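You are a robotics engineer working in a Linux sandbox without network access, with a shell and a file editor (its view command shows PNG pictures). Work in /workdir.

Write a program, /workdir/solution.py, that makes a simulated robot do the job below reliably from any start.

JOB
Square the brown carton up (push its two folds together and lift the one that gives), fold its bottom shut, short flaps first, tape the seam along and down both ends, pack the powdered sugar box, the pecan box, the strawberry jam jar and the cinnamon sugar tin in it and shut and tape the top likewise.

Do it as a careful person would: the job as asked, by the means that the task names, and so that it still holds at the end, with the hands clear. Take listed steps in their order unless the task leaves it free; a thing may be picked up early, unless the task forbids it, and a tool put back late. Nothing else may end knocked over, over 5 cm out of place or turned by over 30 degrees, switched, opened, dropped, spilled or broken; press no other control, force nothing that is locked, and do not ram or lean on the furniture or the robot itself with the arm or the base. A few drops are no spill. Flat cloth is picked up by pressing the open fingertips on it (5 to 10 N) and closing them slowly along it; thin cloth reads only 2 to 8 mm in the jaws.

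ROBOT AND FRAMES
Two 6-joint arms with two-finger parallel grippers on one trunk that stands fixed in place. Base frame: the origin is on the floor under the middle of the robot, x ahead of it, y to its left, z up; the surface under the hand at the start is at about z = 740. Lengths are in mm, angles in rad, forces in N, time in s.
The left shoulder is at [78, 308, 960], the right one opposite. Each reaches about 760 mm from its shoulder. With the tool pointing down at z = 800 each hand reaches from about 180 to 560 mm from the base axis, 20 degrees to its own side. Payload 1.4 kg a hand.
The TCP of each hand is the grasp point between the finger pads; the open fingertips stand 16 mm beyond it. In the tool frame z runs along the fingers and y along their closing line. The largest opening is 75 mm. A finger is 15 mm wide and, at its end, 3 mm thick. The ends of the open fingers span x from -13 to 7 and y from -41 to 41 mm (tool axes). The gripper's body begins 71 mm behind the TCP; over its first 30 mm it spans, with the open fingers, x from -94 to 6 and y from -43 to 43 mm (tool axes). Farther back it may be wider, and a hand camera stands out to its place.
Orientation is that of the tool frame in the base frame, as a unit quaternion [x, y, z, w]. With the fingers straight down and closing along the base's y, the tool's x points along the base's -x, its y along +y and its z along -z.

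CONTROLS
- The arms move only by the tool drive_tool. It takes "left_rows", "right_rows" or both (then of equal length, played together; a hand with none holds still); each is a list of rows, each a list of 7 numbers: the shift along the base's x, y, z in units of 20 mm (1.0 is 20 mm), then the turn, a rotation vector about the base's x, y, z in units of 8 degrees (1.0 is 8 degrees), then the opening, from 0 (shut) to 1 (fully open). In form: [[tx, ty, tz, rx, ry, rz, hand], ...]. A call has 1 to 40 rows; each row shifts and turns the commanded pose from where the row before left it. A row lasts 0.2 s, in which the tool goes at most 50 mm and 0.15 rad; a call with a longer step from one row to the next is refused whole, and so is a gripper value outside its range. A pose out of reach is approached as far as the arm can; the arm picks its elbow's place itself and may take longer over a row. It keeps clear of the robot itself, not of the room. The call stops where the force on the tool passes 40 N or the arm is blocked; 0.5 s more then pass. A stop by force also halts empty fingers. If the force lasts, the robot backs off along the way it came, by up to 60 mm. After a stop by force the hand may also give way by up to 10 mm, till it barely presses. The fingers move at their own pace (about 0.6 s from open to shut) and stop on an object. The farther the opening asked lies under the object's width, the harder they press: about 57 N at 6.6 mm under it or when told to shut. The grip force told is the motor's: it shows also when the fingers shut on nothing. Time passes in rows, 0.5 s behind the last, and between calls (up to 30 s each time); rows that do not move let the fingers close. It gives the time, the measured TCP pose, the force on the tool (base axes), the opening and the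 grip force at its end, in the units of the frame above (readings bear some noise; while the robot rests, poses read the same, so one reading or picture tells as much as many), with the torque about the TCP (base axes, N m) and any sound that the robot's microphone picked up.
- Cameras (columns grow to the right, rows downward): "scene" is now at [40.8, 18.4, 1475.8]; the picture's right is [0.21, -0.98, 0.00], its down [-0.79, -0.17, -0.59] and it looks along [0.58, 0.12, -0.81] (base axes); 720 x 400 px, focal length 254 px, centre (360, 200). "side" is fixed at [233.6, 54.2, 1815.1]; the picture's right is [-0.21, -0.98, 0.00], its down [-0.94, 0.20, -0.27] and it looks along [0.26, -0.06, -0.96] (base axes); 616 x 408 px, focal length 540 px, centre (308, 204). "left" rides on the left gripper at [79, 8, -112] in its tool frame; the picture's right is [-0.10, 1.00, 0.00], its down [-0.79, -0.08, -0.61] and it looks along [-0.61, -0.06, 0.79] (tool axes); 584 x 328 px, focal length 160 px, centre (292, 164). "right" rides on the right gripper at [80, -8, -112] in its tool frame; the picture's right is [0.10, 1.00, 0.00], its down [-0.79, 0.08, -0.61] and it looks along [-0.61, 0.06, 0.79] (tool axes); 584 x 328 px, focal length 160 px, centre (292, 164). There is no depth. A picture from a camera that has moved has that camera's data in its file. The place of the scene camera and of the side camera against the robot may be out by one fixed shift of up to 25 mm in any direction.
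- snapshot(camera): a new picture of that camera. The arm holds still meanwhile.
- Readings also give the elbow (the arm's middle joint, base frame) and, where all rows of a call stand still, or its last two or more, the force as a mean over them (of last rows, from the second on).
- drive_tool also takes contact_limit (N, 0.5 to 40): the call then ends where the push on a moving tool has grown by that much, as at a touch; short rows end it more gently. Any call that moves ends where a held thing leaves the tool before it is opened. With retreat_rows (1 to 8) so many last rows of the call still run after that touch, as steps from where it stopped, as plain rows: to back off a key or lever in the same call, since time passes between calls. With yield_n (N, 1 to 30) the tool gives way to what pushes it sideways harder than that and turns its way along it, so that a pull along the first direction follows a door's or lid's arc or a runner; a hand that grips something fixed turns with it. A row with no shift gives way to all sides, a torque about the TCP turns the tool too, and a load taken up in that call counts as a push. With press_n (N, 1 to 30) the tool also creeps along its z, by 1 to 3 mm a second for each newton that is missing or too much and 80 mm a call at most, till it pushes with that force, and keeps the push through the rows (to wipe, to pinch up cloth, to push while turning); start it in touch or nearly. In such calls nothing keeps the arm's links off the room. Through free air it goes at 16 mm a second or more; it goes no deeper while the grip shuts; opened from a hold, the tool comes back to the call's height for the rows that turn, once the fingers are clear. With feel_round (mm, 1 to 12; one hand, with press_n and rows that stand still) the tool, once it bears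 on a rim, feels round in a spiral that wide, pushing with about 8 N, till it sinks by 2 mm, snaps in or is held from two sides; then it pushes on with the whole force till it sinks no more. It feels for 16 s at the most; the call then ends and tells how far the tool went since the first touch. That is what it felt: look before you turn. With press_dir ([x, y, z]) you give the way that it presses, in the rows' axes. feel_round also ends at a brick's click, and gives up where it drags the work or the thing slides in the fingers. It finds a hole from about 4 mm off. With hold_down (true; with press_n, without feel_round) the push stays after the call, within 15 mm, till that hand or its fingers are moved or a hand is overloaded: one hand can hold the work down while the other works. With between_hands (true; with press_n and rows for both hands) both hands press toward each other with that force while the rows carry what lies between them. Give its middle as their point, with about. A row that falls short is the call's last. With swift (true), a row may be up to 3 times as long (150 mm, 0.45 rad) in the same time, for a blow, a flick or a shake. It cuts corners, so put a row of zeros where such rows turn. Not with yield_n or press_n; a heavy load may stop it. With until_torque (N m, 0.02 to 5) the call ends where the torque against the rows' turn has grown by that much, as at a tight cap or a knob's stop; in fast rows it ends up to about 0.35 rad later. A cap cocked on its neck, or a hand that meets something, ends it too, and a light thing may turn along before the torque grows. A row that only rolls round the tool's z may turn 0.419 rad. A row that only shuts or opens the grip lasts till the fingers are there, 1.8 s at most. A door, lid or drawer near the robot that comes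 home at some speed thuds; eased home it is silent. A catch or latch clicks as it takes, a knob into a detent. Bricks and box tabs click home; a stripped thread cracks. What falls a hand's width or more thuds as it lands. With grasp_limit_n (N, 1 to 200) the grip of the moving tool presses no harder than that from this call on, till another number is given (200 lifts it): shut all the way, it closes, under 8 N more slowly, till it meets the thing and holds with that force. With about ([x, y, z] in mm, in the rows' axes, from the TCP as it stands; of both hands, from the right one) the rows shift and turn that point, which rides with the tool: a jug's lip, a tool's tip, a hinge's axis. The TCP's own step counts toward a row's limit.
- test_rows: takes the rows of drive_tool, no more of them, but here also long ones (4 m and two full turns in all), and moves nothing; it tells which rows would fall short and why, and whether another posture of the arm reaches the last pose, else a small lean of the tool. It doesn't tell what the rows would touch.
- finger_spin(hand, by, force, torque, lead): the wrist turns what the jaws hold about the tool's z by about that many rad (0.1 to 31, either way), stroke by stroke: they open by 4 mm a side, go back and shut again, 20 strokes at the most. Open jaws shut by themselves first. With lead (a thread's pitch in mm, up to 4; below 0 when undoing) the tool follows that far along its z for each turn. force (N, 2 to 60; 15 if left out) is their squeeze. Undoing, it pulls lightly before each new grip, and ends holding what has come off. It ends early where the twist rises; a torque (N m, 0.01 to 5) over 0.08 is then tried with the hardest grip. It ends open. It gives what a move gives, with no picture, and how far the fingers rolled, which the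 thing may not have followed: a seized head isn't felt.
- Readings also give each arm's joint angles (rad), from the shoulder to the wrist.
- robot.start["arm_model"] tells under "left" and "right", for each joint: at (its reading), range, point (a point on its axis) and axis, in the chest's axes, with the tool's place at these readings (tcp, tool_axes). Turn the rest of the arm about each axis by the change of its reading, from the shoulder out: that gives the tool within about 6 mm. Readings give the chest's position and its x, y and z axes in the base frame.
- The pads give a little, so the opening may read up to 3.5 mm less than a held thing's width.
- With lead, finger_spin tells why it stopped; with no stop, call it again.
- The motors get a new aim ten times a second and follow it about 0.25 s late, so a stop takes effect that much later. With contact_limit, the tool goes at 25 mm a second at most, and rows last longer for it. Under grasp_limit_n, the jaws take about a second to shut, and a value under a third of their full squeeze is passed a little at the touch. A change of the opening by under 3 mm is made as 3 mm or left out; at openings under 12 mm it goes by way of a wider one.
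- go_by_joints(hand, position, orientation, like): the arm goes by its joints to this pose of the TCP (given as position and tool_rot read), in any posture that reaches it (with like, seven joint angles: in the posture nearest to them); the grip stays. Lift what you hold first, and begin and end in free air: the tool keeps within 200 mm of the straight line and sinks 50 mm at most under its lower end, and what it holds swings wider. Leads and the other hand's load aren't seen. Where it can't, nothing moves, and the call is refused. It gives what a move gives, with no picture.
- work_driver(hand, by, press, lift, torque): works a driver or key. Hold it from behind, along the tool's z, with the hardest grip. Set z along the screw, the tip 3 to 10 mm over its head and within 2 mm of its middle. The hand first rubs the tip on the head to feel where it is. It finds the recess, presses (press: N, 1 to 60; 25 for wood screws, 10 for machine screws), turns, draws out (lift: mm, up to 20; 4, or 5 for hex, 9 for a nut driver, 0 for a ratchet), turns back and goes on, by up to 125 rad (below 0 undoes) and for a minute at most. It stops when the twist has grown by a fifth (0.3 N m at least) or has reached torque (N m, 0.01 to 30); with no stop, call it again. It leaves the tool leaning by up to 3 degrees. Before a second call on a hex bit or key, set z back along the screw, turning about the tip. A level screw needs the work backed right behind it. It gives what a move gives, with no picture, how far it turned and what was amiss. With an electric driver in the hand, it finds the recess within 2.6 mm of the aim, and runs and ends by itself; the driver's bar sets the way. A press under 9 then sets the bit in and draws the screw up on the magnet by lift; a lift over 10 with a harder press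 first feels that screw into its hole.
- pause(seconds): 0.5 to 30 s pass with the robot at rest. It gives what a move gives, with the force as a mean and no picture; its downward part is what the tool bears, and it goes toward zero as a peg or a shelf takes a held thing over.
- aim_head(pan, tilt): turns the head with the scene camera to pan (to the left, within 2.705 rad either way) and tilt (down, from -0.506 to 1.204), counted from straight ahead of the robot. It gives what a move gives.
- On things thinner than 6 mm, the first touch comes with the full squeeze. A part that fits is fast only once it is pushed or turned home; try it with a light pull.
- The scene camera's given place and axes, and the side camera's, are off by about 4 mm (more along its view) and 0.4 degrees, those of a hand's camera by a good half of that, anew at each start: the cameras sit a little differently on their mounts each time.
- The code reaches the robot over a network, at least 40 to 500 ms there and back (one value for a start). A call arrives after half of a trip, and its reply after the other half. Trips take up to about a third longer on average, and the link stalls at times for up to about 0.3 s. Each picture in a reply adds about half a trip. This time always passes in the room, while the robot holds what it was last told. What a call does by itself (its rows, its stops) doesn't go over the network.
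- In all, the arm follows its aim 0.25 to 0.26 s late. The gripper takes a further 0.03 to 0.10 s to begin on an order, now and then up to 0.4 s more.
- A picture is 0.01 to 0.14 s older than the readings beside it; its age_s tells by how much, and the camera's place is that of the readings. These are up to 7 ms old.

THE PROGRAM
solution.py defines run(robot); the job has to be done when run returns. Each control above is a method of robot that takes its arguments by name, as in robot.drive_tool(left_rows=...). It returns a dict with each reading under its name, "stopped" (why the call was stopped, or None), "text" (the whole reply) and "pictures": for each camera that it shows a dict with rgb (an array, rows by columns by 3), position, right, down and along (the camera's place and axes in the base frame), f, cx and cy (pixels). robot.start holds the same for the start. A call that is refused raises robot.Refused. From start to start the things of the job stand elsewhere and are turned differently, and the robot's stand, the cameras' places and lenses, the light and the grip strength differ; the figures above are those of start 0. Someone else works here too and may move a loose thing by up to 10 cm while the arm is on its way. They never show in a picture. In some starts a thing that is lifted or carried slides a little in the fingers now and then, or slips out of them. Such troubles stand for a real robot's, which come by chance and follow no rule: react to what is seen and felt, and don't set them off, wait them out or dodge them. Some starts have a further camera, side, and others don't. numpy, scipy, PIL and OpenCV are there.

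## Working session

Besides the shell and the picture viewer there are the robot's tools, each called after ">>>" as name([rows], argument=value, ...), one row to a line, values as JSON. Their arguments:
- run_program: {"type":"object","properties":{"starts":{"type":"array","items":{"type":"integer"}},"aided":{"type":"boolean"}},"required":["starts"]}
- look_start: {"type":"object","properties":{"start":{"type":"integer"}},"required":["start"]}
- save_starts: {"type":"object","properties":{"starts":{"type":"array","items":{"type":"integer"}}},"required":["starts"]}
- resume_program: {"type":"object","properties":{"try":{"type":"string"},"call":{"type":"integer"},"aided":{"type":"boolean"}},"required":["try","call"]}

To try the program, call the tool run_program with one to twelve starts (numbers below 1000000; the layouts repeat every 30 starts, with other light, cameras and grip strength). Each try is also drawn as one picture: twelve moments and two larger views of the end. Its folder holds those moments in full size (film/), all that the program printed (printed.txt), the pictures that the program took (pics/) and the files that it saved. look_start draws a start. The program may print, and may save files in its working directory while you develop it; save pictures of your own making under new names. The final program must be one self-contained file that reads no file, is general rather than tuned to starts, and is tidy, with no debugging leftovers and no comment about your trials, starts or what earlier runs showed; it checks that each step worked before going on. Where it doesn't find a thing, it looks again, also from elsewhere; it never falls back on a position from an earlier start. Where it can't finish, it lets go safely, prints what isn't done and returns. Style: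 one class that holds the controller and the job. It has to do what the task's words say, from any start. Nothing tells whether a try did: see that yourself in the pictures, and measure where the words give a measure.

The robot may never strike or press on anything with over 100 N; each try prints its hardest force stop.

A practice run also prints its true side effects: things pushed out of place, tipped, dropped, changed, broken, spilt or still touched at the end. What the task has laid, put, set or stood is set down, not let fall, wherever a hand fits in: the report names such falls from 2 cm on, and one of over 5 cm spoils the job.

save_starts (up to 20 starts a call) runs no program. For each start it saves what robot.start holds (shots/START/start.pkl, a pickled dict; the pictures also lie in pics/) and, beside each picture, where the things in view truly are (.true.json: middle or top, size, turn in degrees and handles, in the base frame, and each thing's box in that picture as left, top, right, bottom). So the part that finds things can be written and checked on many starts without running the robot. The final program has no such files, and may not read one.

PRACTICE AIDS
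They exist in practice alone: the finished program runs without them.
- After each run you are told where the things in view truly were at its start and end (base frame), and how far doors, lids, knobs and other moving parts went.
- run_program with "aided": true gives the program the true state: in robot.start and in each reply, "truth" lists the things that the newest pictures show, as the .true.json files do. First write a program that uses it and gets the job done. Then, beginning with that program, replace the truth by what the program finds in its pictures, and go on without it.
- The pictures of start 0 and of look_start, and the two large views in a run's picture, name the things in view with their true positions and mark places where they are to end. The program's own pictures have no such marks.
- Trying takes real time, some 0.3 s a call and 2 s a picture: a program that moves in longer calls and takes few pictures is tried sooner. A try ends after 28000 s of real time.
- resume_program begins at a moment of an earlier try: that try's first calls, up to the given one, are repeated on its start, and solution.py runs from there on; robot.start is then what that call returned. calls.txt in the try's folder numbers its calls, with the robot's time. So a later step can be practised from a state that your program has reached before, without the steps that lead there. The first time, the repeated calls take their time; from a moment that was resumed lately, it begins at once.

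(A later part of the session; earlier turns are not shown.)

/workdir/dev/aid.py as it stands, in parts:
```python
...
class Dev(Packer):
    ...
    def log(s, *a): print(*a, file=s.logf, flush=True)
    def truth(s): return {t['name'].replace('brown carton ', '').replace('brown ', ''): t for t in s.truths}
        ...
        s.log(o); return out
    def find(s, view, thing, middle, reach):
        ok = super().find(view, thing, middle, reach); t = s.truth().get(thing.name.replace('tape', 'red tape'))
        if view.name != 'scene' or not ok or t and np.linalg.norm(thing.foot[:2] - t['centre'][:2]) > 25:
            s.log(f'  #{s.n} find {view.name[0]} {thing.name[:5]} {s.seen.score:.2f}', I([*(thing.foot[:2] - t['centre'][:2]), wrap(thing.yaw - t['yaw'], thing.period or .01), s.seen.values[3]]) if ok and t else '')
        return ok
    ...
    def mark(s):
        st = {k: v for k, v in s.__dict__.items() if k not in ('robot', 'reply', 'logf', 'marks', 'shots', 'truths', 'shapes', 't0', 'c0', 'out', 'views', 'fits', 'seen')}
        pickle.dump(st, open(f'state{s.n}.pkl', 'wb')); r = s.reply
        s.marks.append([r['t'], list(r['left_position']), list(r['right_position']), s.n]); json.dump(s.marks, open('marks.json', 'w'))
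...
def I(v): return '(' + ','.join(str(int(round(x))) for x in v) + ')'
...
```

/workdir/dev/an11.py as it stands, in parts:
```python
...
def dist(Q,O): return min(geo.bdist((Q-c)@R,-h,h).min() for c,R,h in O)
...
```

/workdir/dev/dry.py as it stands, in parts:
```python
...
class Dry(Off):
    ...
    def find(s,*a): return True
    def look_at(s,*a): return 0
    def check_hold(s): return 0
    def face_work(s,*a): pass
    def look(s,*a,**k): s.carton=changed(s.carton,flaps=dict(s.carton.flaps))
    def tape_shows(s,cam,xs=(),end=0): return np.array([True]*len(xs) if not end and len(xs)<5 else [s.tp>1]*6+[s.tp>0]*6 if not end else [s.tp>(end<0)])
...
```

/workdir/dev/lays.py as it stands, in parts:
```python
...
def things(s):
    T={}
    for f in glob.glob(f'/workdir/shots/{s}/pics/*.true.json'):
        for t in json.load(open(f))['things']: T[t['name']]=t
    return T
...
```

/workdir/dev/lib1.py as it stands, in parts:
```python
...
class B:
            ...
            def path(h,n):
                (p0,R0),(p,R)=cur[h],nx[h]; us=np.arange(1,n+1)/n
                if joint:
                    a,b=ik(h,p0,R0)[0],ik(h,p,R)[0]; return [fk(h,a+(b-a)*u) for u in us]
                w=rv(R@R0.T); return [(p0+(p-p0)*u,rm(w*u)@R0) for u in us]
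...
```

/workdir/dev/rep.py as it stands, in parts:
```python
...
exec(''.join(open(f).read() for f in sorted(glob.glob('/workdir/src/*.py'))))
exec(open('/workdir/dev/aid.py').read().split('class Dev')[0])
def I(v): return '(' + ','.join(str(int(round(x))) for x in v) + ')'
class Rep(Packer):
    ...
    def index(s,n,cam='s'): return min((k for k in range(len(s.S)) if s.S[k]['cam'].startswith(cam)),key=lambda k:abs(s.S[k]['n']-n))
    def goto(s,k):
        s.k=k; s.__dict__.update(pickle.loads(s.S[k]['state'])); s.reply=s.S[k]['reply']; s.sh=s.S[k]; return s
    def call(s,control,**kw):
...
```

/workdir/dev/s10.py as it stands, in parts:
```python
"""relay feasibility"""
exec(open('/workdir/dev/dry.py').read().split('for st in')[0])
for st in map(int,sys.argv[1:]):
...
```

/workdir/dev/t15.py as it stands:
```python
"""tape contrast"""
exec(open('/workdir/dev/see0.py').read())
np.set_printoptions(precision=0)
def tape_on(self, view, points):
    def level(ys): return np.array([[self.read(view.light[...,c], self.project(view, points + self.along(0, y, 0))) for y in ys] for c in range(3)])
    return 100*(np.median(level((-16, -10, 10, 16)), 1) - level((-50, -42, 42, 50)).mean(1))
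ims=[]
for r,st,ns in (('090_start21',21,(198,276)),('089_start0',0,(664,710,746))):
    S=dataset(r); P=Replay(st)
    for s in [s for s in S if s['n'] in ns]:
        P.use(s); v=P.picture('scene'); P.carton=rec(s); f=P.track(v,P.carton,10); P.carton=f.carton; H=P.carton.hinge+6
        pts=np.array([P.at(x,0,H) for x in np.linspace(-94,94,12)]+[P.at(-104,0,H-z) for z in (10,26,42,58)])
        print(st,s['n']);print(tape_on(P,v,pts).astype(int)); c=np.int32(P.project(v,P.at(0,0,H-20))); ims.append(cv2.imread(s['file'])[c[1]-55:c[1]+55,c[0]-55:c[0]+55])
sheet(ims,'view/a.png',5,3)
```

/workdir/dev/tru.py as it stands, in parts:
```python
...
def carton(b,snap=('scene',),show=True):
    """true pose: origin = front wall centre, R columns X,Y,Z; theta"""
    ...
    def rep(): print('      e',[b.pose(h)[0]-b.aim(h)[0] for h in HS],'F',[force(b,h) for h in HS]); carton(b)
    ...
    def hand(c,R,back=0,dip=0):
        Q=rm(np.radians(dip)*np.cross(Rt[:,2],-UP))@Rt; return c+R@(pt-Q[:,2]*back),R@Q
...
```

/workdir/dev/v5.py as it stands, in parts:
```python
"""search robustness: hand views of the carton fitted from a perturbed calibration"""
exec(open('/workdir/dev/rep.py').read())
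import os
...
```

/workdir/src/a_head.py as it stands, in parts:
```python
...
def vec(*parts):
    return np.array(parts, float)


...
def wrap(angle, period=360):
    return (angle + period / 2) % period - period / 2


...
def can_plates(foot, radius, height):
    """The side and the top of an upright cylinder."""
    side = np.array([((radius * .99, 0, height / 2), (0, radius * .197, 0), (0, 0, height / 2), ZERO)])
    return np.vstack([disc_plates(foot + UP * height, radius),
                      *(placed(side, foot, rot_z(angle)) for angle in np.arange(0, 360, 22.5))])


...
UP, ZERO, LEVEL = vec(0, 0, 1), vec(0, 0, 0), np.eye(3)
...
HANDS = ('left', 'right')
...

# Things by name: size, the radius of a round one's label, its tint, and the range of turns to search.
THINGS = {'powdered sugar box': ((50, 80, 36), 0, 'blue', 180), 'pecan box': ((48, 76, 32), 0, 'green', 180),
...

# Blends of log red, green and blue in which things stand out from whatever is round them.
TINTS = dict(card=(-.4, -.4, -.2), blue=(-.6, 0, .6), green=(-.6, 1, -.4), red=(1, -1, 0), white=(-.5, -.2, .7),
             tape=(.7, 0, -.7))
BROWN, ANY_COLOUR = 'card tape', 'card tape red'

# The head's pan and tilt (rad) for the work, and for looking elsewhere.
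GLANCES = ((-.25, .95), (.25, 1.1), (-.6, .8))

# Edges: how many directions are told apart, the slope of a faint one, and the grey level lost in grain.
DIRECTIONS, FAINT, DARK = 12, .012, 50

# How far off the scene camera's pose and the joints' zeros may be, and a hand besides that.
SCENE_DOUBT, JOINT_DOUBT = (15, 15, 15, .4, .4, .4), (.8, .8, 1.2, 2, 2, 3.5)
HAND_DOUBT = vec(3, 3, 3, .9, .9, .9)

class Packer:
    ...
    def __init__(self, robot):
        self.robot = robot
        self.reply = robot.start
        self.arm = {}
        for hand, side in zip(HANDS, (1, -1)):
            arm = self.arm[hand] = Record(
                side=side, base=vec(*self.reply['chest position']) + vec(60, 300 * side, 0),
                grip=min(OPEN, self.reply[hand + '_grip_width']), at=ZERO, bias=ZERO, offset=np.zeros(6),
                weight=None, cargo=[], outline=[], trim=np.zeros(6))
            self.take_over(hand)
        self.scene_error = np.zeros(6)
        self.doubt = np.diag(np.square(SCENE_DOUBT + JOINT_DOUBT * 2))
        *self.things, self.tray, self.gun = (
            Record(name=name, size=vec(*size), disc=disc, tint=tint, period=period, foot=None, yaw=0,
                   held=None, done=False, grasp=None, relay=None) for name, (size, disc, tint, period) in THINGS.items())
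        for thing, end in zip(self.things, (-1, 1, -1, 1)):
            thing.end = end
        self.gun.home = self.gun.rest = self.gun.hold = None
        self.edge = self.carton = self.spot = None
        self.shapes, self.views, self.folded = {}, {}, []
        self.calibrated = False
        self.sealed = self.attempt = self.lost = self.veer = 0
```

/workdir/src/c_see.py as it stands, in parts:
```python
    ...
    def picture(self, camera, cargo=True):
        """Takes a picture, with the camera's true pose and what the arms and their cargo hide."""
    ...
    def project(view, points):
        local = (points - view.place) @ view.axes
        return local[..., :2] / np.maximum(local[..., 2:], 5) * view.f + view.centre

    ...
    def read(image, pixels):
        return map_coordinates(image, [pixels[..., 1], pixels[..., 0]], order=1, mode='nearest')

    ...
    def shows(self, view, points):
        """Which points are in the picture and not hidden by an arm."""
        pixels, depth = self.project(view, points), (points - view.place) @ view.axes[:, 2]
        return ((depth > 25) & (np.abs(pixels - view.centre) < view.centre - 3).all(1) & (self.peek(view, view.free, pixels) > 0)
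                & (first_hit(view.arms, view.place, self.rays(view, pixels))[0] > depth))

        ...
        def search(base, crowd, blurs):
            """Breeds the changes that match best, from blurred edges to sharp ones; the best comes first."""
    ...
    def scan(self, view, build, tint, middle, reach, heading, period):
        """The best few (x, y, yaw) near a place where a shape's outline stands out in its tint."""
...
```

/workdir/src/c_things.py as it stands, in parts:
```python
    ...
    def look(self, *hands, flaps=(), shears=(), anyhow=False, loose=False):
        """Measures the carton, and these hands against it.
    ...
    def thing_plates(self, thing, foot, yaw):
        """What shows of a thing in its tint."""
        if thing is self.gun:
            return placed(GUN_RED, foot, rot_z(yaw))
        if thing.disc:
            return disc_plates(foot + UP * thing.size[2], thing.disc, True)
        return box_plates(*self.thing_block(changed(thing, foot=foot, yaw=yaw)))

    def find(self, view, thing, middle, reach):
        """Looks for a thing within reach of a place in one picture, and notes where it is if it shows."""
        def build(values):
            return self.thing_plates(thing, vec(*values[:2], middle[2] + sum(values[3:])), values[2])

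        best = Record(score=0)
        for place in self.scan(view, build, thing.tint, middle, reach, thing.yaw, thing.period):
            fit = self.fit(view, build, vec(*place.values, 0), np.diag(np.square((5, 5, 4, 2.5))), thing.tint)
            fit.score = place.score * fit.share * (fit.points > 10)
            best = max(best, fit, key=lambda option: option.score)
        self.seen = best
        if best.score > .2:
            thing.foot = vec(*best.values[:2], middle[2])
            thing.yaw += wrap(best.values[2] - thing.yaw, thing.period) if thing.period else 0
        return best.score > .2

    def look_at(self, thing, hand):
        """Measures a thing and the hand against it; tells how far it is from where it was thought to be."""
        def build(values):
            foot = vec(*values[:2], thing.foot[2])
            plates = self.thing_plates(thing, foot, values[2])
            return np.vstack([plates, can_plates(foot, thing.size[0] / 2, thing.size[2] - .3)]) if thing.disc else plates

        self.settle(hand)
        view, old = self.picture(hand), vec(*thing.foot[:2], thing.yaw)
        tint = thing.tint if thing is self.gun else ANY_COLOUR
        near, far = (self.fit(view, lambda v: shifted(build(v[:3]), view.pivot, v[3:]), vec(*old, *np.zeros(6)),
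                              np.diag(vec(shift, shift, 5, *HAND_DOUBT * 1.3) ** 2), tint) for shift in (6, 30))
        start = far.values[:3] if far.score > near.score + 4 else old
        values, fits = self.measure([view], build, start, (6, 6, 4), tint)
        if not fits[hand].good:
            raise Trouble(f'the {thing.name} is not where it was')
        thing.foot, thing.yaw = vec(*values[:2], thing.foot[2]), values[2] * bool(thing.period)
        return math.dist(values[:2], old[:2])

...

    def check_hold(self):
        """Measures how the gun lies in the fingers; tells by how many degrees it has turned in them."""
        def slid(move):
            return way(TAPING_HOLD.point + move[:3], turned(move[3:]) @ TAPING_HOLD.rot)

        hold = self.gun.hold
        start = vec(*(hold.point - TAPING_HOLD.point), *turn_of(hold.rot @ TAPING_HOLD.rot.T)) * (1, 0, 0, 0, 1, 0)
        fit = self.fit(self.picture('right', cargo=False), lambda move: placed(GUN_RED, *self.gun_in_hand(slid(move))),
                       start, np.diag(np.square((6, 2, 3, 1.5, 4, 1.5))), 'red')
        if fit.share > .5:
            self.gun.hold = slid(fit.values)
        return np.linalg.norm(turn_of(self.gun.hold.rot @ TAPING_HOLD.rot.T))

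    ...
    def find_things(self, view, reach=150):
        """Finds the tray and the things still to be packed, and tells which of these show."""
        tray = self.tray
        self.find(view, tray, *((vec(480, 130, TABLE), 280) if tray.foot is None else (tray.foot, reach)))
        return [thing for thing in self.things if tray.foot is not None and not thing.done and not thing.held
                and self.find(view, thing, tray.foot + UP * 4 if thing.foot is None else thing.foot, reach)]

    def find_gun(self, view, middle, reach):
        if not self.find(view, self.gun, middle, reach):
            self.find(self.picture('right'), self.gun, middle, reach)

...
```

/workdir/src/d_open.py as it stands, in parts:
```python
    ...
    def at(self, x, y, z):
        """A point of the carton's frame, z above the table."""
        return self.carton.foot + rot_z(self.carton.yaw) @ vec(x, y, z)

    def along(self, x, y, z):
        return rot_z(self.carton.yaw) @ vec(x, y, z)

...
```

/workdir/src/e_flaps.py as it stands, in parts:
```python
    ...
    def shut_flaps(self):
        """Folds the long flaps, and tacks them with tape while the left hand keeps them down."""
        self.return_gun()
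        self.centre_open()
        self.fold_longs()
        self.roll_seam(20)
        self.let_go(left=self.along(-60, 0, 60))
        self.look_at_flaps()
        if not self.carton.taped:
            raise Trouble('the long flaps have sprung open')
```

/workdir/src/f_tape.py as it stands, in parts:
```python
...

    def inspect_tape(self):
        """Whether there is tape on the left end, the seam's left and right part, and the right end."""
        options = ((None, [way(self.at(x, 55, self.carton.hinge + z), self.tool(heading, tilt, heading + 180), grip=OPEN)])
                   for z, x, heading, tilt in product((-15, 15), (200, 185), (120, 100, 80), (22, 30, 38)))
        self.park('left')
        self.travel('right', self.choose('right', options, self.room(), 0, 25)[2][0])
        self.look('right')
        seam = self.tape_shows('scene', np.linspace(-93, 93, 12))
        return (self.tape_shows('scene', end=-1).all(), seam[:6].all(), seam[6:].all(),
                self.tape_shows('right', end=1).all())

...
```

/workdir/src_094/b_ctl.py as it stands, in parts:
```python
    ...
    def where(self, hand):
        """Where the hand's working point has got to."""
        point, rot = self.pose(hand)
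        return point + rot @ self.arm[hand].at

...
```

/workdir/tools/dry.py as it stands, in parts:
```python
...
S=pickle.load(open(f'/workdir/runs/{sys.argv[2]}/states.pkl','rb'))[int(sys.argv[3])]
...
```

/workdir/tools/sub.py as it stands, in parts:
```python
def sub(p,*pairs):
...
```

View /workdir/view/a.png

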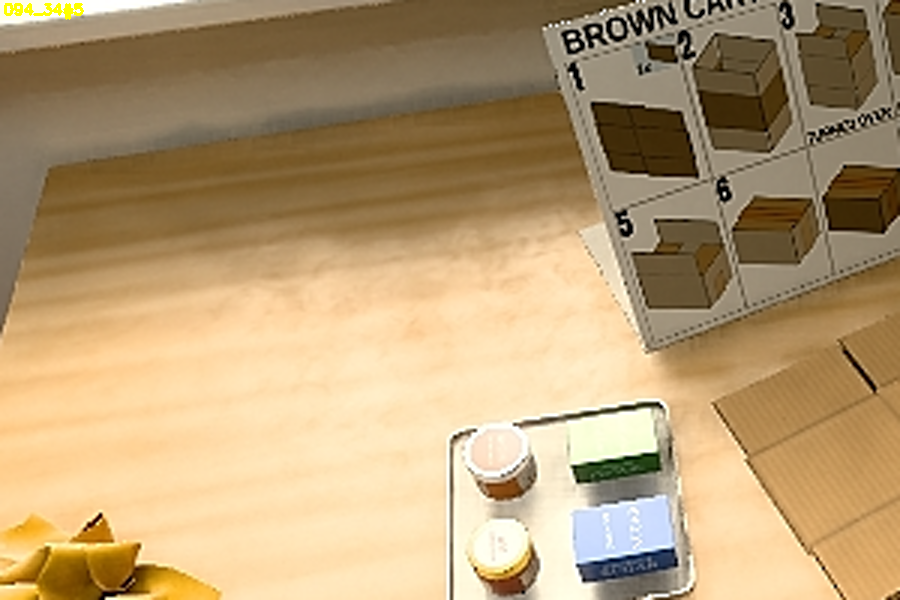

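```bash
cd /workdir && cat > dev/t13.py <<'EOF'
exec(open('/workdir/dev/rep.py').read())
def full(P,t,v,z):
    foot=vec(*v[:2],z+sum(v[3:])); pl=P.thing_plates(t,foot,v[2])
    return np.vstack([pl, can_plates(foot, t.size[0] / 2, t.size[2] - .3)]) if t.disc else pl
for a in sys.argv[1:]:
    run,n=a.split('#'); P=Rep(run); P.goto(P.index(int(n),'s')); v=P.picture('scene'); o=a
    P.find(v,P.tray,vec(480,130,740),280); T=P.sh['truth']
    for t in P.things[2:]:
        true=vec(*T[t.name]['centre']) if t.name in T else ZERO; middle=P.tray.foot+UP*4
        build=lambda values: P.thing_plates(t, vec(*values[:2], middle[2] + sum(values[3:])), values[2])
        for b,tint in ((build,t.tint),(lambda v:full(P,t,v,744),ANY_COLOUR)):
            res=[]
            for place in P.scan(v,build,t.tint,middle,150,0,t.period):
                fit=P.fit(v,b,vec(*place.values,0),np.diag(np.square((5,5,4,2.5))),tint)
                near=min(P.things,key=lambda u:math.dist(fit.values[:2],T[u.name]['centre'][:2])); d=math.dist(fit.values[:2],T[near.name]['centre'][:2])
                res.append((math.dist(fit.values[:2],true[:2])<25,place.score,fit.share*(fit.points>10),f'{near.name[:2]}{d:.0f}'))
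            good=max([r for r in res if r[0]],key=lambda r:r[1]*r[2],default=(0,0,0,'')); bad=max([r for r in res if not r[0]],key=lambda r:r[1]*r[2],default=(0,0,0,''))
            o+=f' {good[1]*100:.0f}*{good[2]*100:.0f}={good[1]*good[2]*100:.0f} x{bad[1]*100:.0f}*{bad[2]*100:.0f}={bad[1]*bad[2]*100:.0f} {bad[3]};'
        o+=' |'
    print(o,flush=True)
EOF
python3 dev/t13.py 094_34#3 094_34#7 094_34#9 094_62#3 094_69#3 094_77#3 094_54#3 094_41#3 093_{32,38,44,45,47}#3 092_{30,33,39,46,51,56}#3
```

```text
094_34#3 63*46=29 x51*27=14 st51; 63*49=31 x53*22=11 po27; | 49*51=25 x56*32=18 st6; 49*49=24 x56*26=15 st6; |
094_34#7 63*39=25 x52*26=13 st53; 63*48=30 x52*22=12 st53; | 54*31=17 x58*39=23 st5; 54*29=15 x58*32=19 st6; |
094_34#9 65*47=30 x46*25=12 st48; 65*53=34 x54*19=10 po25; | 66*64=42 x50*32=16 st5; 66*55=36 x50*29=14 st4; |
094_62#3 78*53=42 x65*31=20 st50; 78*56=44 x65*30=20 st44; | 99*75=74 x49*32=16 st3; 99*57=56 x49*55=27 st15; |
094_69#3 82*65=54 x82*35=29 po23; 82*54=45 x82*40=33 po30; | 99*77=77 x50*23=12 st36; 99*60=60 x50*29=14 st34; |
094_77#3 65*43=28 x61*27=17 po50; 65*47=31 x61*20=12 po50; | 63*50=31 x61*24=14 st31; 63*48=30 x61*30=18 st26; |
094_54#3 93*74=69 x79*31=24 po25; 93*61=57 x79*37=29 po28; | 99*77=76 x56*22=12 pe38; 99*62=61 x56*18=10 pe34; |
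094_41#3 67*43=29 x70*41=28 po36; 67*50=33 x70*42=30 po30; | 90*66=60 x52*25=13 st13; 90*57=51 x52*30=15 st15; |
093_32#3 75*63=47 x60*30=18 po29; 75*50=38 x60*31=19 po30; | 91*73=66 x42*40=17 st4; 91*53=49 x42*48=20 st5; |
093_38#3 67*43=29 x51*30=15 pe58; 67*52=35 x60*22=13 po35; | 95*74=70 x52*18=10 st25; 95*62=58 x52*25=13 st13; |
093_44#3 91*70=63 x78*32=25 po25; 91*59=54 x78*35=27 po24; | 99*77=77 x47*39=18 st2; 99*64=63 x47*56=26 st10; |Traceback (most recent call last):
  File "/workdir/dev/t13.py", line 6, in <module>
    run,n=a.split('#'); P=Rep(run); P.goto(P.index(int(n),'s')); v=P.picture('scene'); o=a
                          ~~~^^^^^
  File "<string>", line 9, in __init__
  File "/workdir/tools/pn.py", line 6, in files
    S=pickle.load(open(d+'/shots.pkl','rb')); F=sorted((f for f in glob.glob(d+'/pics/*.png') if not f.split('/')[-1].startswith('000')),key=lambda f:int(f.split('/')[-1].split('_')[0]))
                  ~~~~^^^^^^^^^^^^^^^^^^^^^
FileNotFoundError: [Errno 2] No such file or directory: '/workdir/runs/093_start45/shots.pkl'
```

```bash
cd /workdir && cat > /tmp/e3.py <<'EOF'
import sys; sys.path.insert(0,'/workdir/tools')
from sub import sub
sub('a_head.py',
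 (("# Things by name: size,","# The head's pan"),'''# Blends of log red, green and blue in which things stand out from whatever is round them.
TINTS = dict(card=(-.4, -.4, -.2), blue=(-.6, 0, .6), green=(-.6, 1, -.4), red=(1, -1, 0), white=(-.5, -.2, .7),
             tape=(.7, 0, -.7))
BROWN, ANY_COLOUR = 'card tape', 'card tape red'

# Things by name: size, the radius of a round one's label, the tints of its face and edges, the turns to search.
THINGS = {'powdered sugar box': ((50, 80, 36), 0, 'blue', ANY_COLOUR, 180),
          'pecan box': ((48, 76, 32), 0, 'green', ANY_COLOUR, 180),
          'strawberry jam jar': ((50, 50, 44), 19, 'white', ANY_COLOUR, 0),
          'cinnamon sugar tin': ((55, 55, 40), 22.5, 'red', ANY_COLOUR, 0),
          'tray': ((202, 202, 10), 0, 'white', 'white', 90),
          'tape gun': ((307, 125, 58), 0, 'red', 'red', 180)}

'''),
 (("            Record(name=name, size=vec(*size)","        for thing, end in zip"),
  """            Record(name=name, size=vec(*size), disc=disc, tint=tint, edges=edges, period=period, foot=None, yaw=0,
                   held=None, done=False, grasp=None, relay=None)
            for name, (size, disc, tint, edges, period) in THINGS.items())
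"""))
sub('c_things.py',
 (("    def find(self, view, thing, middle, reach):","    def look_at(self"),'''    def find(self, view, thing, middle, reach, others=()):
        """Looks for a thing near a place and apart from others, and notes where it is if it shows."""
        def build(values):
            return self.thing_plates(thing, vec(*values[:2], middle[2] + sum(values[3:])), values[2])

        best, values = .16, None
        for place in self.scan(view, build, thing.tint, middle, reach, thing.yaw, thing.period):
            fit = self.fit(view, build, vec(*place.values, 0), np.diag(np.square((5, 5, 4, 2.5))), thing.edges)
            apart = all(math.dist(fit.values[:2], other.foot[:2]) > 42 for other in others)
            if apart and fit.points > 10 and place.score * fit.share > best:
                best, values = place.score * fit.share, fit.values
        if values is not None:
            thing.foot = vec(*values[:2], middle[2])
            thing.yaw += wrap(values[2] - thing.yaw, thing.period) if thing.period else 0
        return values is not None

'''),
 ("        tint = thing.tint if thing is self.gun else ANY_COLOUR\n",""),
 ("*HAND_DOUBT * 1.3) ** 2), tint) for","*HAND_DOUBT * 1.3) ** 2), thing.edges) for"),
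 ("start, (6, 6, 4), tint)","start, (6, 6, 4), thing.edges)"),
 (("        return [thing for thing in self.things if tray.foot is not None","    def find_gun"),
  """        found = []
        for thing in self.things if tray.foot is not None else ():
            middle = tray.foot + UP * 4 if thing.foot is None else thing.foot
            if not thing.done and not thing.held and self.find(view, thing, middle, reach, found):
                found.append(thing)
        return found

"""))
sub('dev/aid.py',
 (("    def find(s, view, thing, middle, reach):","    def check_hold"),'''    def thing_err(s, thing):
        t = s.truth().get(thing.name.replace('tape', 'red tape'))
        return t and thing.foot is not None and [*(thing.foot[:2] - t['centre'][:2]), wrap(thing.yaw - t['yaw'], thing.period or .01)]
    def find(s, view, thing, *a):
        ok = super().find(view, thing, *a); e = s.thing_err(thing)
        if view.name != 'scene' or not ok or e and np.linalg.norm(e[:2]) > 18: s.log(f'  #{s.n} find {view.name[0]} {thing.name[:5]} {ok}', I(e) if e else '')
        return ok
    def look_at(s, thing, hand):
        b = s.where(hand)
        try: d = super().look_at(thing, hand)
        finally: e = s.thing_err(thing); s.log(f'  #{s.n} look_at {thing.name[:5]} {hand[0]}{100 * s.fits[hand].share:.0f}/{s.fits[hand].points} d{I(s.where(hand) - b)}', I(e) if e else '')
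        return d
    def calibrate(s):
        super().calibrate(); s.log('   scene', I(s.scene_error[:3]), 'offsets', *[s.arm[h].offset.round(1).tolist() for h in HANDS])
'''),
 ("'views', 'fits', 'seen')","'views', 'fits')"))
sub('dev/rep.py',("s.__dict__.update(pickle.loads(s.S[k]['state']));","s.__dict__.update(pickle.loads(s.S[k]['state'])); [vars(t).update(edges=THINGS[t.name][3],period=THINGS[t.name][4]) for t in (*s.things,s.tray,s.gun)];"))
sub('dev/dry.py',("    def look_at(s,*a): return 0\n","    def look_at(s,*a): return 0\n    def find_things(s,*a): return [t for t in s.things if not t.done]\n    def find_gun(s,*a): pass\n"),
 ("    def look(s,*a,**k): s.carton=","    def look(s,*a,**k): s.views={'scene':None}; s.carton="))
EOF
python3 /tmp/e3.py && python3 dev/dry.py 0 | head -90
```

```text
measure the hands 0
   calibrate:9T n5 r ik 44 room2 88;
   calibrate:9T n11 r ik 45  99;
   calibrate:8T n9 r ik 45  99;
   calibrate:9T n24 l ik 25 carton 79;
   calibrate:11T n24 l ik 27 carton 88;
lay the tape gun ready 0
   take_gun:3T n7 r ik 49 room2 87;
   take_gun:6 n4 r ik 49 table 81;
   take_gun:9 n5 r ik 50 table 41;
   take_gun:12 n5 r ik 50 table 41;
   take_gun:19 n3 r ik 50 table 15;
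   set_gun:5 n5 r ik 40 table 13;
   set_gun:7 n4 r ik 40 table 3;
   set_gun:10 n3 r ik 40 table 40;
   set_gun:11 n4 r ik 40 table 41;
   set_gun:12 n8 r ik 36 table 55;
   ready_gun:7T n8 r ik 39 room9 94;
square the carton up 0
   slide_flat:6T n22 l ik 16 carton 31;
   slide_flat:6T n6 r ik 48 carton 33;
   slide_flat:6 n1 l ik 16 hand 63; r ik 58 hand 63;
   slide_flat:14 n21 l ik 16 table 33; r ik 58 table 43;
   slide_flat:16 n7 l ik 29 table 33; r ik 64 table 43;
   slide_flat:17T n22 l ik 30 carton 55;
   slide_flat:17T n6 r ik 45 room2 65;
   push_folds:4T n18 l ik 50 carton 47;
   push_folds:4T n6 r ik 47 room2 41;
   push_folds:4 n1 l ik 53 room7 53; r ik 54 room2 41;
   push_folds:4 n4 l ik 53 room3 35; r ik 54 room8 36;
   skim:2 n6 l ik 53 table 19; r ik 55 room8 21;
   skim:7 n9 l ik 51 table 19; r ik 56 room8 22;
   carry:2 n5 l ik 51 table 19; r ik 59 table 27;
   carry:2 n9 l ik 51 table 19; r ik 59 table 34;
   carry:2 n16 l ik 51 table 19; r ik 59 room2 40;
   carry:2 n24 l ik 51 table 19; r ik 61 room2 48;
   bend_over:4 n19 l ik 51 table 19;
   bend_over:6 n18 r ik 57  99;
   bend_over:8 n15 r ik 56  99;
   bend_over:9 n7 r ik 42  99;
   square_up:8T n13 l ik 45  99;
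   square_up:8T n5 r ik 43  99;
stand the carton up 0
   push_tube:9T n8 r ik 31 carton 39;
   push_tube:9 n1 r ik 31 room2 47;
   push_tube:10 n28 r ik 32 room2 41;
   push_tube:12T n7 r ik 33 carton 40;
   stand_up:9T n34 l ik 34 carton 12;
   stand_up:9 n1 l ik 34 room2 15;
   stand_up:10 n11 l ik 34 room2 12;
   pinch_flap:1 n4 l ik 37 room2 18;
   stand_up:18 n34 l ik 26 room2 20;
   stand_up:19 n4 l ik 31  99;
   stand_up:35 n4 l ik 33 carton 20;
   stand_up:36 n6 l ik 34 carton 30;
   stand_up:37T n19 l ik 40 carton 32;
fold the short bottom flaps 0
   fold_short:3T n14 r ik 30 carton 21;
   fold_short:3 n1 r ik 30 carton 44;
   fold_short:4 n6 r ik 32 carton 20;
   fold_short:6 n7 r ik 37 carton 16;
   fold_short:6 n9 r ik 32 carton 10;
   fold_short:6 n10 r ik 33 carton 10;
   fold_short:11 n17 r ik 42 carton 8;
   fold_short:12 n7 r ik 45 carton 12;
   fold_short:13 n15 r ik 15 carton 19;
fold the short bottom flaps 1
   fold_short:3T n13 r ik 16 carton 21;
   fold_short:3 n1 r ik 38 carton 50;
   fold_short:4 n6 r ik 39 carton 27;
   fold_short:6 n7 r ik 45 carton 26;
   fold_short:6 n9 r ik 48 carton 24;
   fold_short:6 n10 r ik 38 carton 23;
   fold_short:11 n17 r ik 34 carton 8;
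   fold_short:12 n7 r ik 33 carton 12;
   fold_short:13 n15 r ik 30 carton 17;
fold the long bottom flaps 0
   pinch_long:3T n16 l ik 50 carton 26;
   pinch_long:3T n7 r ik 22 carton 5;
   pinch_long:3 n1 l ik 50 carton 66; r ik 22 carton 46;
   pinch_long:4 n7 l ik 53 carton 28;
   pinch_flap:1 n4 l ik 66 carton 7;
   fold_longs:3 n12 r ik 25 carton 8;
   roll_long:5 n11 l ik 62 carton 1;
   roll_long:5 n7 l ik 52 carton 11;
   fold_longs:5 n9 r ik 18 carton 14;
   roll_long:5 n10 l ik 30 carton 6;
   fold_longs:8T n13 r ik 21 carton 6;
   fold_longs:9 n14 r ik 26 carton 47;
   leave_long:1 n4 l ik 31 carton 1;Traceback (most recent call last):
  File "/workdir/dev/dry.py", line 31, in <module>
    print(st,'' if 'is packed' in buf.getvalue() else buf.getvalue()[:40],P.note,' '.join(f'{k}={v:.0f}' for k,v in P.worst.items() if not (k.endswith('room2') and v>-7.6) and not ('relay' in k and v>-7 and 'ik' not in k)),f'{time.process_time()-t0:.0f}s',flush=True)
    ~~~~~^^^^^^^^^^^^^^^^^^^^^^^^^^^^^^^^^^^^^^^^^^^^^^^^^^^^^^^^^^^^^^^^^^^^^^^^^^^^^^^^^^^^^^^^^^^^^^^^^^^^^^^^^^^^^^^^^^^^^^^^^^^^^^^^^^^^^^^^^^^^^^^^^^^^^^^^^^^^^^^^^^^^^^^^^^^^^^^^^^^^^^^^^^^^^^^^^^^^^^^^^^^^^^^^^^^^^^^^^^^^^^^^^^^^^^^^^^^^^^^^^^^^^^^^^^^^^^^^^^
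BrokenPipeError: [Errno 32] Broken pipe
Exception ignored on flushing sys.stdout:
BrokenPipeError: [Errno 32] Broken pipe
```

```bash
cd /workdir && cat > dev/t14.py <<'EOF'
exec(open('/workdir/dev/rep.py').read())
tiles=[]
for run in sys.argv[1:]:
    try: P=Rep(run)
    except Exception as e: continue
    ks=[k for k,sh in enumerate(P.S) if sh['cam']=='scene' and sh['who'].split(':')[0] in ('roll_seam','inspect_tape')]
    for k in ks[:7:2]:
        P.goto(k)
        try: P.look()
        except Trouble: continue
        view,top=P.views['scene'],P.carton.hinge+6; xs=np.linspace(-93,93,12)
        points=np.array([P.at(x,0,top) for x in xs]+[P.at(-104,0,top-d) for d in (11,26,42)])
        d=[]
        for c in range(3):
            on,beside=([P.read(view.light[...,c],P.project(view,points+P.along(0,y,0))) for y in ys] for ys in ((-15,-9,9,15),(-48,-40,40,48)))
            d.append(np.median(on,0)-np.median(beside,0))
        d=np.array(d)*100; s=P.shows(view,points)
        print(len(tiles),run,P.sh['n'],' '.join(f'{a:.0f},{b:.0f},{c:.0f}' if ok else '-' for a,b,c,ok in zip(d[1],d[0]-d[1],d[2]-d[1],s) ))
        g=np.array([[P.at(x,y,top) if x>-104 else P.at(-104,y,top+x+104) for x in np.arange(-160,115,1.)] for y in np.arange(75,-75,-1.)]); px=np.float32(P.project(view,g))
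        im=cv2.remap(cv2.imread(P.F[k]),px[...,0],px[...,1],cv2.INTER_CUBIC); cv2.putText(im,str(len(tiles)),(2,14),0,.5,(0,255,0)); tiles.append(im)
while len(tiles)%5: tiles.append(tiles[0]*0)
cv2.imwrite('view/a.png',np.vstack([np.hstack(tiles[i:i+5]) for i in range(0,len(tiles),5)]))
EOF
python3 dev/t14.py 094_62 094_77 093_{32,38,44,47} 092_{30,33,39,46,51,56}
```

```text
0 094_62 200 - - - - - - - - - -3,1,-9 -19,2,-5 -30,13,-34 - -2,0,-1 -0,1,0
1 094_62 205 - - - - - - - - - -8,15,-38 -7,14,-38 -4,15,-43 - -4,1,-2 -0,-1,-1
2 094_62 235 2,-0,0 -1,0,0 -1,-0,1 1,-0,0 1,-0,-1 -6,-0,-0 -30,11,-29 -8,9,-15 -7,9,-34 -17,11,-38 -10,8,-29 -16,7,-23 -6,0,-2 -0,-0,-0 -3,1,-3
3 094_62 249 2,-0,1 -3,-1,-0 0,-1,0 -1,1,-2 -1,11,-19 -4,12,-22 -4,12,-26 -7,13,-29 -8,14,-35 -9,15,-38 -9,15,-43 -6,14,-48 -5,0,-3 0,-0,0 -1,0,-1
4 094_77 217 - - - - - - - - 39,6,-10 -0,-1,-2 -16,1,-0 -43,14,-37 - 2,0,-0 2,0,1
5 094_77 222 - - - - - - - - 35,19,-33 -10,15,-26 -10,15,-31 -9,15,-36 - -0,0,-1 1,0,-1
6 094_77 259 0,-0,0 -0,0,0 -1,-0,-0 0,-0,0 1,-0,0 -1,0,-0 -25,12,-26 -36,16,-46 16,9,-14 -6,14,-30 -5,11,-31 -11,10,-30 -2,0,-1 -1,0,-1 -1,-1,-2
7 094_77 287 -2,0,0 -2,0,0 -1,0,1 -1,1,1 -1,6,1 -3,8,-2 -5,9,-6 -7,11,-10 -8,12,-15 -9,13,-20 -10,14,-24 -12,15,-32 -2,0,0 0,0,-0 0,-0,-0
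8 093_32 147 - - - - - - - - - -9,-1,-1 -38,12,-38 10,13,-22 - 9,-2,6 -1,-0,-1
9 093_32 182 -2,0,-0 -2,-0,-0 -2,1,-0 -1,0,1 -0,0,1 1,-1,1 -12,13,-21 -13,14,-27 -15,15,-38 -24,16,-54 -35,13,-48 13,11,-13 -1,0,0 -3,0,-3 -2,0,-1
10 093_32 208 -3,-0,-1 -0,0,1 1,-1,-0 1,0,-0 -7,9,-4 -8,10,-7 -9,11,-11 -11,13,-15 -13,14,-20 -12,14,-25 -13,15,-30 2,1,-1 -3,-1,-1 -0,-1,0 -3,-0,-1
11 093_32 234 -1,-1,-0 -1,0,1 0,-0,-0 1,0,0 -6,9,-6 -11,13,-20 -28,13,-35 2,11,-13 -30,12,-42 -43,9,-43 -51,10,-45 -37,6,-27 -2,0,1 -1,-0,0 -1,-0,0
12 093_38 264 - - - - - - - 33,8,-14 34,4,-8 -8,1,0 -33,14,-45 17,10,-13 - -6,-1,-1 -7,-1,-2
13 093_38 299 0,-0,0 -0,0,1 0,-0,1 -0,-0,1 0,-0,1 -1,0,-0 -13,16,-45 -14,16,-52 -16,17,-56 -25,16,-61 -26,15,-56 12,11,-13 -3,0,0 -3,1,-2 -3,1,-3
14 093_38 315 -0,-0,-0 -0,-0,0 -0,-0,0 -1,0,0 -12,16,-42 -12,16,-46 -13,16,-48 -14,16,-50 -14,17,-53 -14,17,-54 -14,17,-58 1,2,-4 -3,1,-0 -1,0,0 -1,0,-0
15 093_38 338 -0,-0,-0 -1,0,0 -0,-0,0 -0,0,0 -12,16,-44 -15,16,-52 -29,15,-51 11,12,-19 0,7,-4 -18,6,-8 -16,6,-24 -34,5,-27 -3,1,-0 -0,-0,-2 -1,0,-1
16 093_44 216 - - - - - - - - 29,7,-13 -16,0,-4 -32,12,-29 5,12,-29 - - -1,0,-1
17 093_44 256 -2,-0,0 -1,0,0 -1,-0,0 -1,-0,0 -1,0,0 -1,-0,-0 -8,14,-35 -10,15,-40 -11,15,-43 -18,14,-45 -27,15,-41 8,13,-32 -3,0,-0 -4,1,-2 -5,0,-3
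18 093_44 287 -1,-0,-0 -2,0,-0 -1,-0,-0 -1,-0,0 -2,11,-13 -5,12,-19 -7,13,-26 -9,14,-32 -10,15,-37 -10,15,-42 -11,15,-45 -2,2,-4 -0,0,0 -2,0,-1 -2,0,-0
19 093_44 308 -1,-0,0 -2,0,-0 -2,-0,0 -2,0,0 -4,11,-13 -10,12,-21 -29,14,-37 10,12,-22 -8,15,-45 -2,12,-41 -8,12,-40 -4,5,-22 1,-0,1 -1,-0,-1 -2,0,-1
20 093_47 193 - - - - - - - - 26,2,-5 -7,0,0 -28,3,-8 -4,15,-38 - -1,-0,-1 -1,1,-0
21 093_47 230 -2,0,0 -0,-0,0 -1,0,0 -1,-0,1 -1,0,0 -1,-0,-0 -10,15,-32 -12,16,-39 -14,15,-43 -23,16,-50 -36,16,-52 9,13,-20 -1,-0,-0 -2,1,-1 -2,1,-1
22 093_47 260 -0,-0,0 0,-0,1 -2,-0,0 -1,0,0 0,10,-10 -3,11,-14 -6,13,-20 -8,14,-24 -10,15,-30 -10,15,-34 -11,16,-41 -13,16,-48 -0,-0,0 -1,1,-1 -2,0,-1
23 093_47 330 3,9,-4 3,8,-2 2,8,-3 1,9,-4 -1,9,-8 -4,11,-12 -20,13,-26 -12,14,-48 6,12,-20 -4,13,-32 -6,11,-33 -2,7,-27 -0,12,-37 1,11,-38 2,10,-35
24 092_30 182 - - - - - - - - - -5,1,-2 -18,2,-2 -29,12,-41 - -2,1,-0 0,-1,1
25 092_30 186 - - - - - - - - - -1,1,-1 -1,1,1 -14,16,-47 - 1,-0,-1 1,-1,0
26 092_30 202 - - - - - - - - - - - -11,15,-41 17,-2,7 29,1,-3 14,-1,8
27 092_30 219 - -22,-0,5 - - - - - - - - - - - - -
28 092_33 204 - - - - - - - - - 1,0,-5 -25,1,-5 -26,11,-40 - 1,-1,2 0,-1,1
29 092_33 208 - - - - - - - - - 2,1,-1 0,-0,1 -11,14,-36 - 1,-0,2 -0,1,2
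30 092_33 244 0,-1,0 -1,-0,-0 -2,0,0 -1,-0,1 -1,0,0 -1,-0,0 -1,-0,0 -1,-1,1 -0,-0,0 -0,-0,0 1,-0,1 -10,13,-36 -1,-1,3 -1,-1,0 -2,-0,-1
31 092_33 259 2,-0,0 -1,0,0 -0,-0,-0 -0,0,0 -0,-0,0 -2,1,0 -2,-0,0 -1,0,-0 -0,-0,0 -0,-0,-0 0,-0,-0 -9,12,-23 1,-1,1 -1,-0,0 -2,0,-1
32 092_46 209 - - - - - - - - - -12,-1,2 -14,0,-2 -56,14,-34 - 5,-1,7 1,1,0
33 092_46 213 - - - - - - - - - -10,-1,1 0,0,0 -17,17,-48 - 4,-1,7 -1,1,2
34 092_46 228 - - - - - - - - - - - -20,10,-23 5,-0,4 9,1,-0 28,2,-14
35 092_46 451 - - - - - - - - - -13,-1,1 -17,1,-2 -33,15,-49 - 13,1,-0 5,-2,4
36 092_51 209 - - - - - - - - - -2,-0,-0 -20,1,-3 -33,12,-39 - -2,-1,-1 -3,-0,-1
37 092_51 213 - - - - - - - - - -1,0,-1 0,0,0 -11,14,-35 - -2,0,0 -2,0,0
38 092_51 310 - - - - - - - - 46,8,-13 -1,-0,-0 1,-0,-0 -10,14,-39 - -3,1,-2 -4,0,-3
39 092_56 236 - - - - - - - - - 9,3,-3 -12,0,-2 -35,14,-42 42,4,-8 9,-2,6 9,-2,-1
40 092_56 240 - - - - - - - - - 8,4,-4 0,0,-0 -12,15,-50 - 9,0,7 8,-1,6
41 092_56 252 50,-0,-4 - - - - - - - - - - - 2,-2,-0 2,-0,2 10,-2,6
42 092_56 265 - 13,5,-6 -5,-0,2 - - - - - - - - - - - -
```

View /workdir/view/a.png

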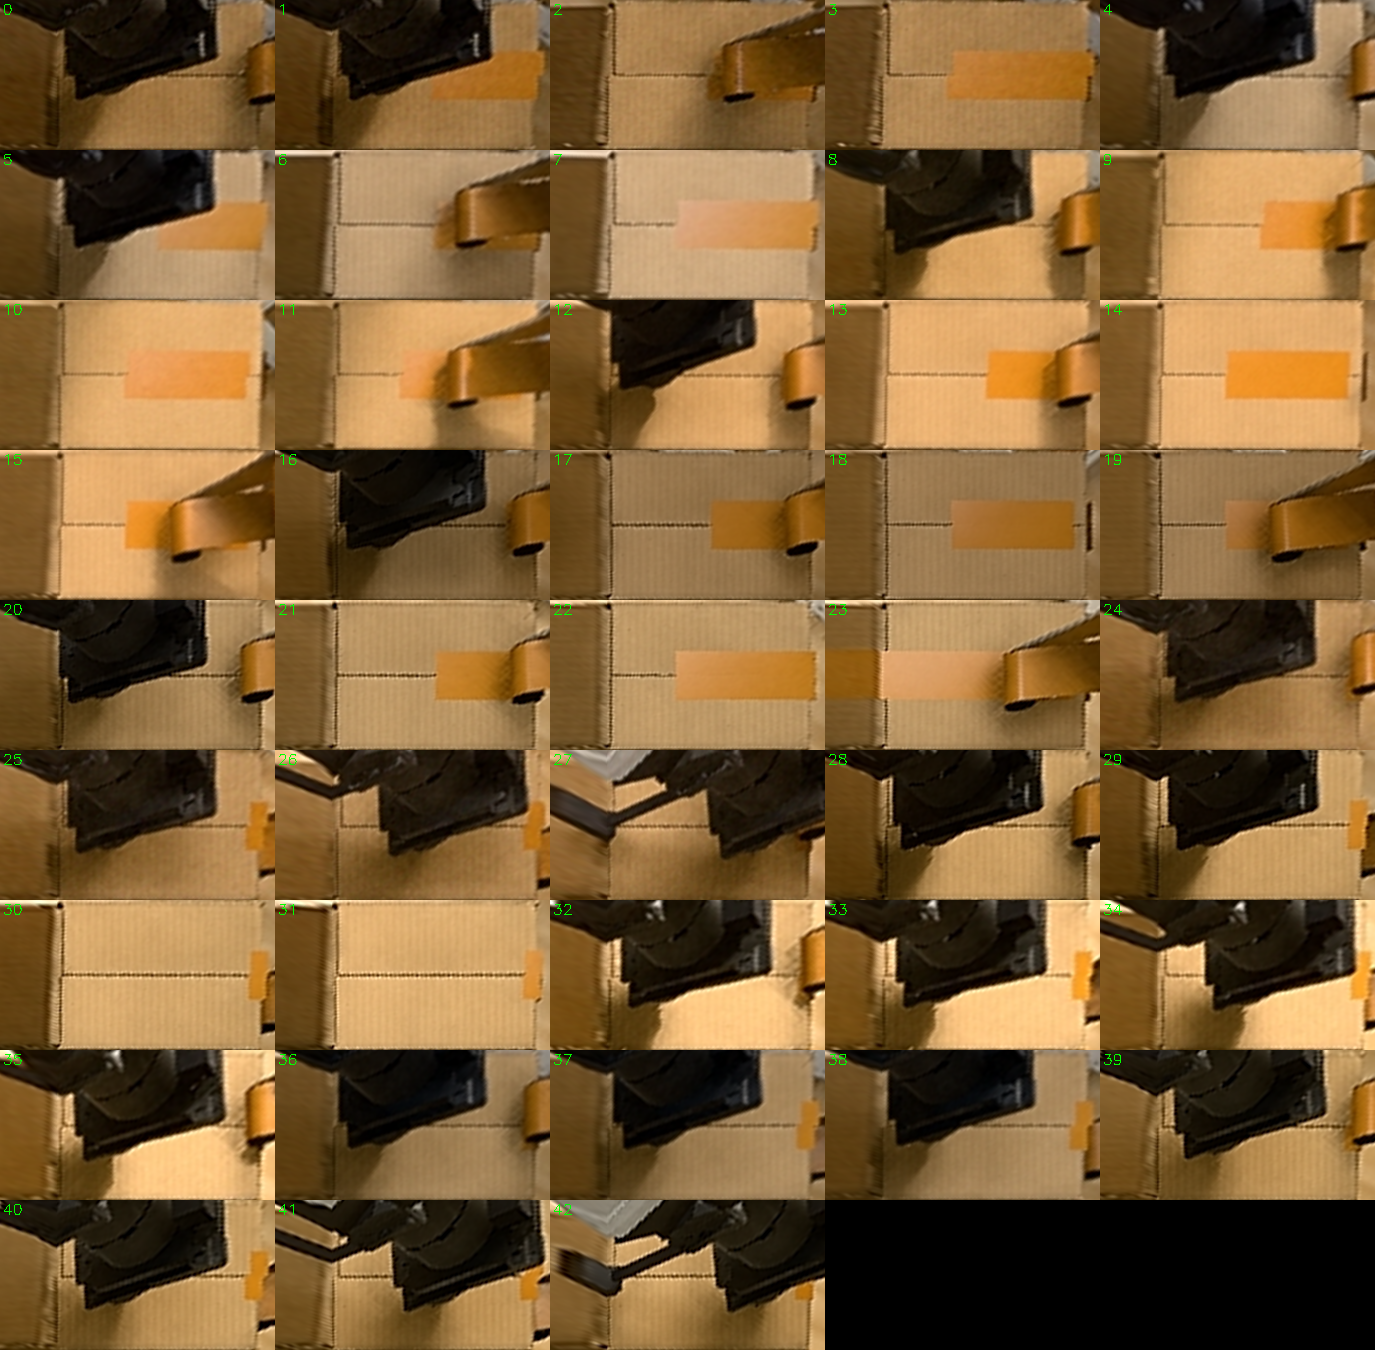

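```bash
cd /workdir && sed -e "s/for k in ks\[:7:2\]/for k in [k for k in ks if P.S[k]['who'].startswith('inspect')]/" dev/t14.py > dev/t15.py && python3 dev/t15.py 094_62 094_77 093_47; grep -n "tape " runs/094_start77/log.txt | grep -v "==\|find" | tr '\n' ';' | cut -c1-1500
```

```text
0 094_62 249 2,-0,1 -3,-1,-0 0,-1,0 -1,1,-2 -1,11,-19 -4,12,-22 -4,12,-26 -7,13,-29 -8,14,-35 -9,15,-38 -9,15,-43 -6,14,-48 -5,0,-3 0,-0,0 -1,0,-1
1 094_62 390 12,8,-5 3,8,-4 2,9,-7 1,10,-7 1,9,-10 -1,11,-13 -2,11,-17 -1,10,-21 -3,12,-24 -4,13,-29 -6,14,-36 -9,15,-45 5,11,-26 -1,11,-34 3,8,-31
2 094_77 287 -2,0,0 -2,0,0 -1,0,1 -1,1,1 -1,6,1 -3,8,-2 -5,9,-6 -7,11,-10 -8,12,-15 -9,13,-20 -10,14,-24 -12,15,-32 -2,0,0 0,0,-0 0,-0,-0
3 094_77 425 5,4,5 0,4,5 1,4,5 -1,5,4 -3,7,0 -3,8,-3 -4,10,-6 -5,11,-10 -7,12,-15 -8,13,-20 -10,14,-25 -11,15,-32 -1,10,-18 6,8,-21 5,8,-22
4 094_77 536 7,3,7 1,3,7 1,4,6 1,4,5 -0,6,2 -2,7,-1 -4,9,-6 -6,11,-9 -8,12,-14 -9,13,-18 -11,14,-24 -12,15,-30 3,10,-16 9,8,-21 9,8,-20
5 094_77 615 5,4,5 0,4,5 -0,5,4 -2,5,3 -3,7,-0 -4,9,-4 -6,10,-7 -5,11,-11 -6,11,-16 -8,13,-20 -9,14,-25 -11,15,-30 1,11,-20 6,9,-21 6,9,-21
6 093_47 260 -0,-0,0 0,-0,1 -2,-0,0 -1,0,0 0,10,-10 -3,11,-14 -6,13,-20 -8,14,-24 -10,15,-30 -10,15,-34 -11,16,-41 -13,16,-48 -0,-0,0 -1,1,-1 -2,0,-1
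7 093_47 344 3,9,-5 2,8,-3 3,8,-3 1,9,-5 -1,10,-8 -2,11,-12 -4,12,-17 -6,13,-21 -8,14,-26 -9,15,-33 -10,15,-39 0,1,-1 -1,12,-37 -0,11,-39 3,10,-35
8 093_47 379 4,9,-5 3,8,-3 3,8,-3 1,9,-6 -1,10,-9 -3,11,-12 -4,12,-17 -5,13,-21 -8,14,-27 -9,15,-32 -10,15,-38 0,1,-2 -1,12,-37 -0,11,-39 1,10,-36
9 093_47 416 3,9,-4 3,8,-3 3,8,-4 1,9,-5 -1,10,-8 -3,11,-13 -5,12,-17 -6,13,-22 -8,14,-27 -9,15,-33 -10,15,-40 1,1,-1 -1,12,-38 -1,11,-38 3,10,-35
10 093_47 452 3,9,-5 2,8,-3 2,9,-4 1,9,-5 -1,10,-8 -3,11,-13 -5,12,-17 -6,14,-23 -8,14,-27 -9,15,-33 -10,16,-39 -0,1,-2 -1,12,-38 -0,11,-39 1,11,-35
11 093_47 488 2,9,-5 2,8,-3 2,9,-4 1,9,-6 -1,10,-9 -3,11,-13 -5,13,-17 -5,13,-23 -7,14,-28 -9,15,-33 -10,15,-39 0,1,-2 -0,12,-37 -0,11,-39 2,11,-36
12 093_47 523 2,9,-4 2,8,-3 2,9,-4 1,9,-5 -1,10,-9 -3,11,-13 -5,13,-17 -6,13,-22 -8,14,-27 -10,15,-34 -10,15,-39 0,1,-2 -0,12,-36 -0,11,-39 1,11,-36
13 093_47 540 2,9,-5 2,8,-3 2,8,-4 0,9,-5 -1,10,-9 -4,11,-13 -5,12,-18 -6,13,-22 -8,14,-27 -9,15,-33 -11,15,-40 -0,1,-2 -0,12,-38 -0,11,-39 2,11,-36
14 093_47 576 2,10,-4 3,8,-3 3,8,-3 1,9,-6 -2,10,-9 -3,11,-12 -4,12,-17 -6,13,-22 -7,14,-27 -10,15,-33 -10,15,-41 -11,16,-50 -0,12,-37 0,11,-38 3,10,-36
242:   tape scene {} .;250:   tape scene {} ##;269:   tape scene {} #;277:   tape scene {} ##;291:   tape scene {} ....########;292:   tape scene {'end': -1} ...;293:   tape right {'end': 1} ###;332:   tape scene {} #;340:   tape scene {} #.;343:   tape scene {} .;351:   tape scene {} #.;354:   tape scene {} .;362:   tape scene {} ##;376:   tape scene {} ..##########;377:   tape scene {'end': -1} ###;378:   tape right {'end': 1} ###;429:   tape scene {} ...#########;430:   tape scene {'end': -1} ###;431:   tape right {'end': 1} ###;470:   tape scene {} ############;471:   tape scene {'end': -1} ###;472:   tape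 right {'end': 1} ###;
```

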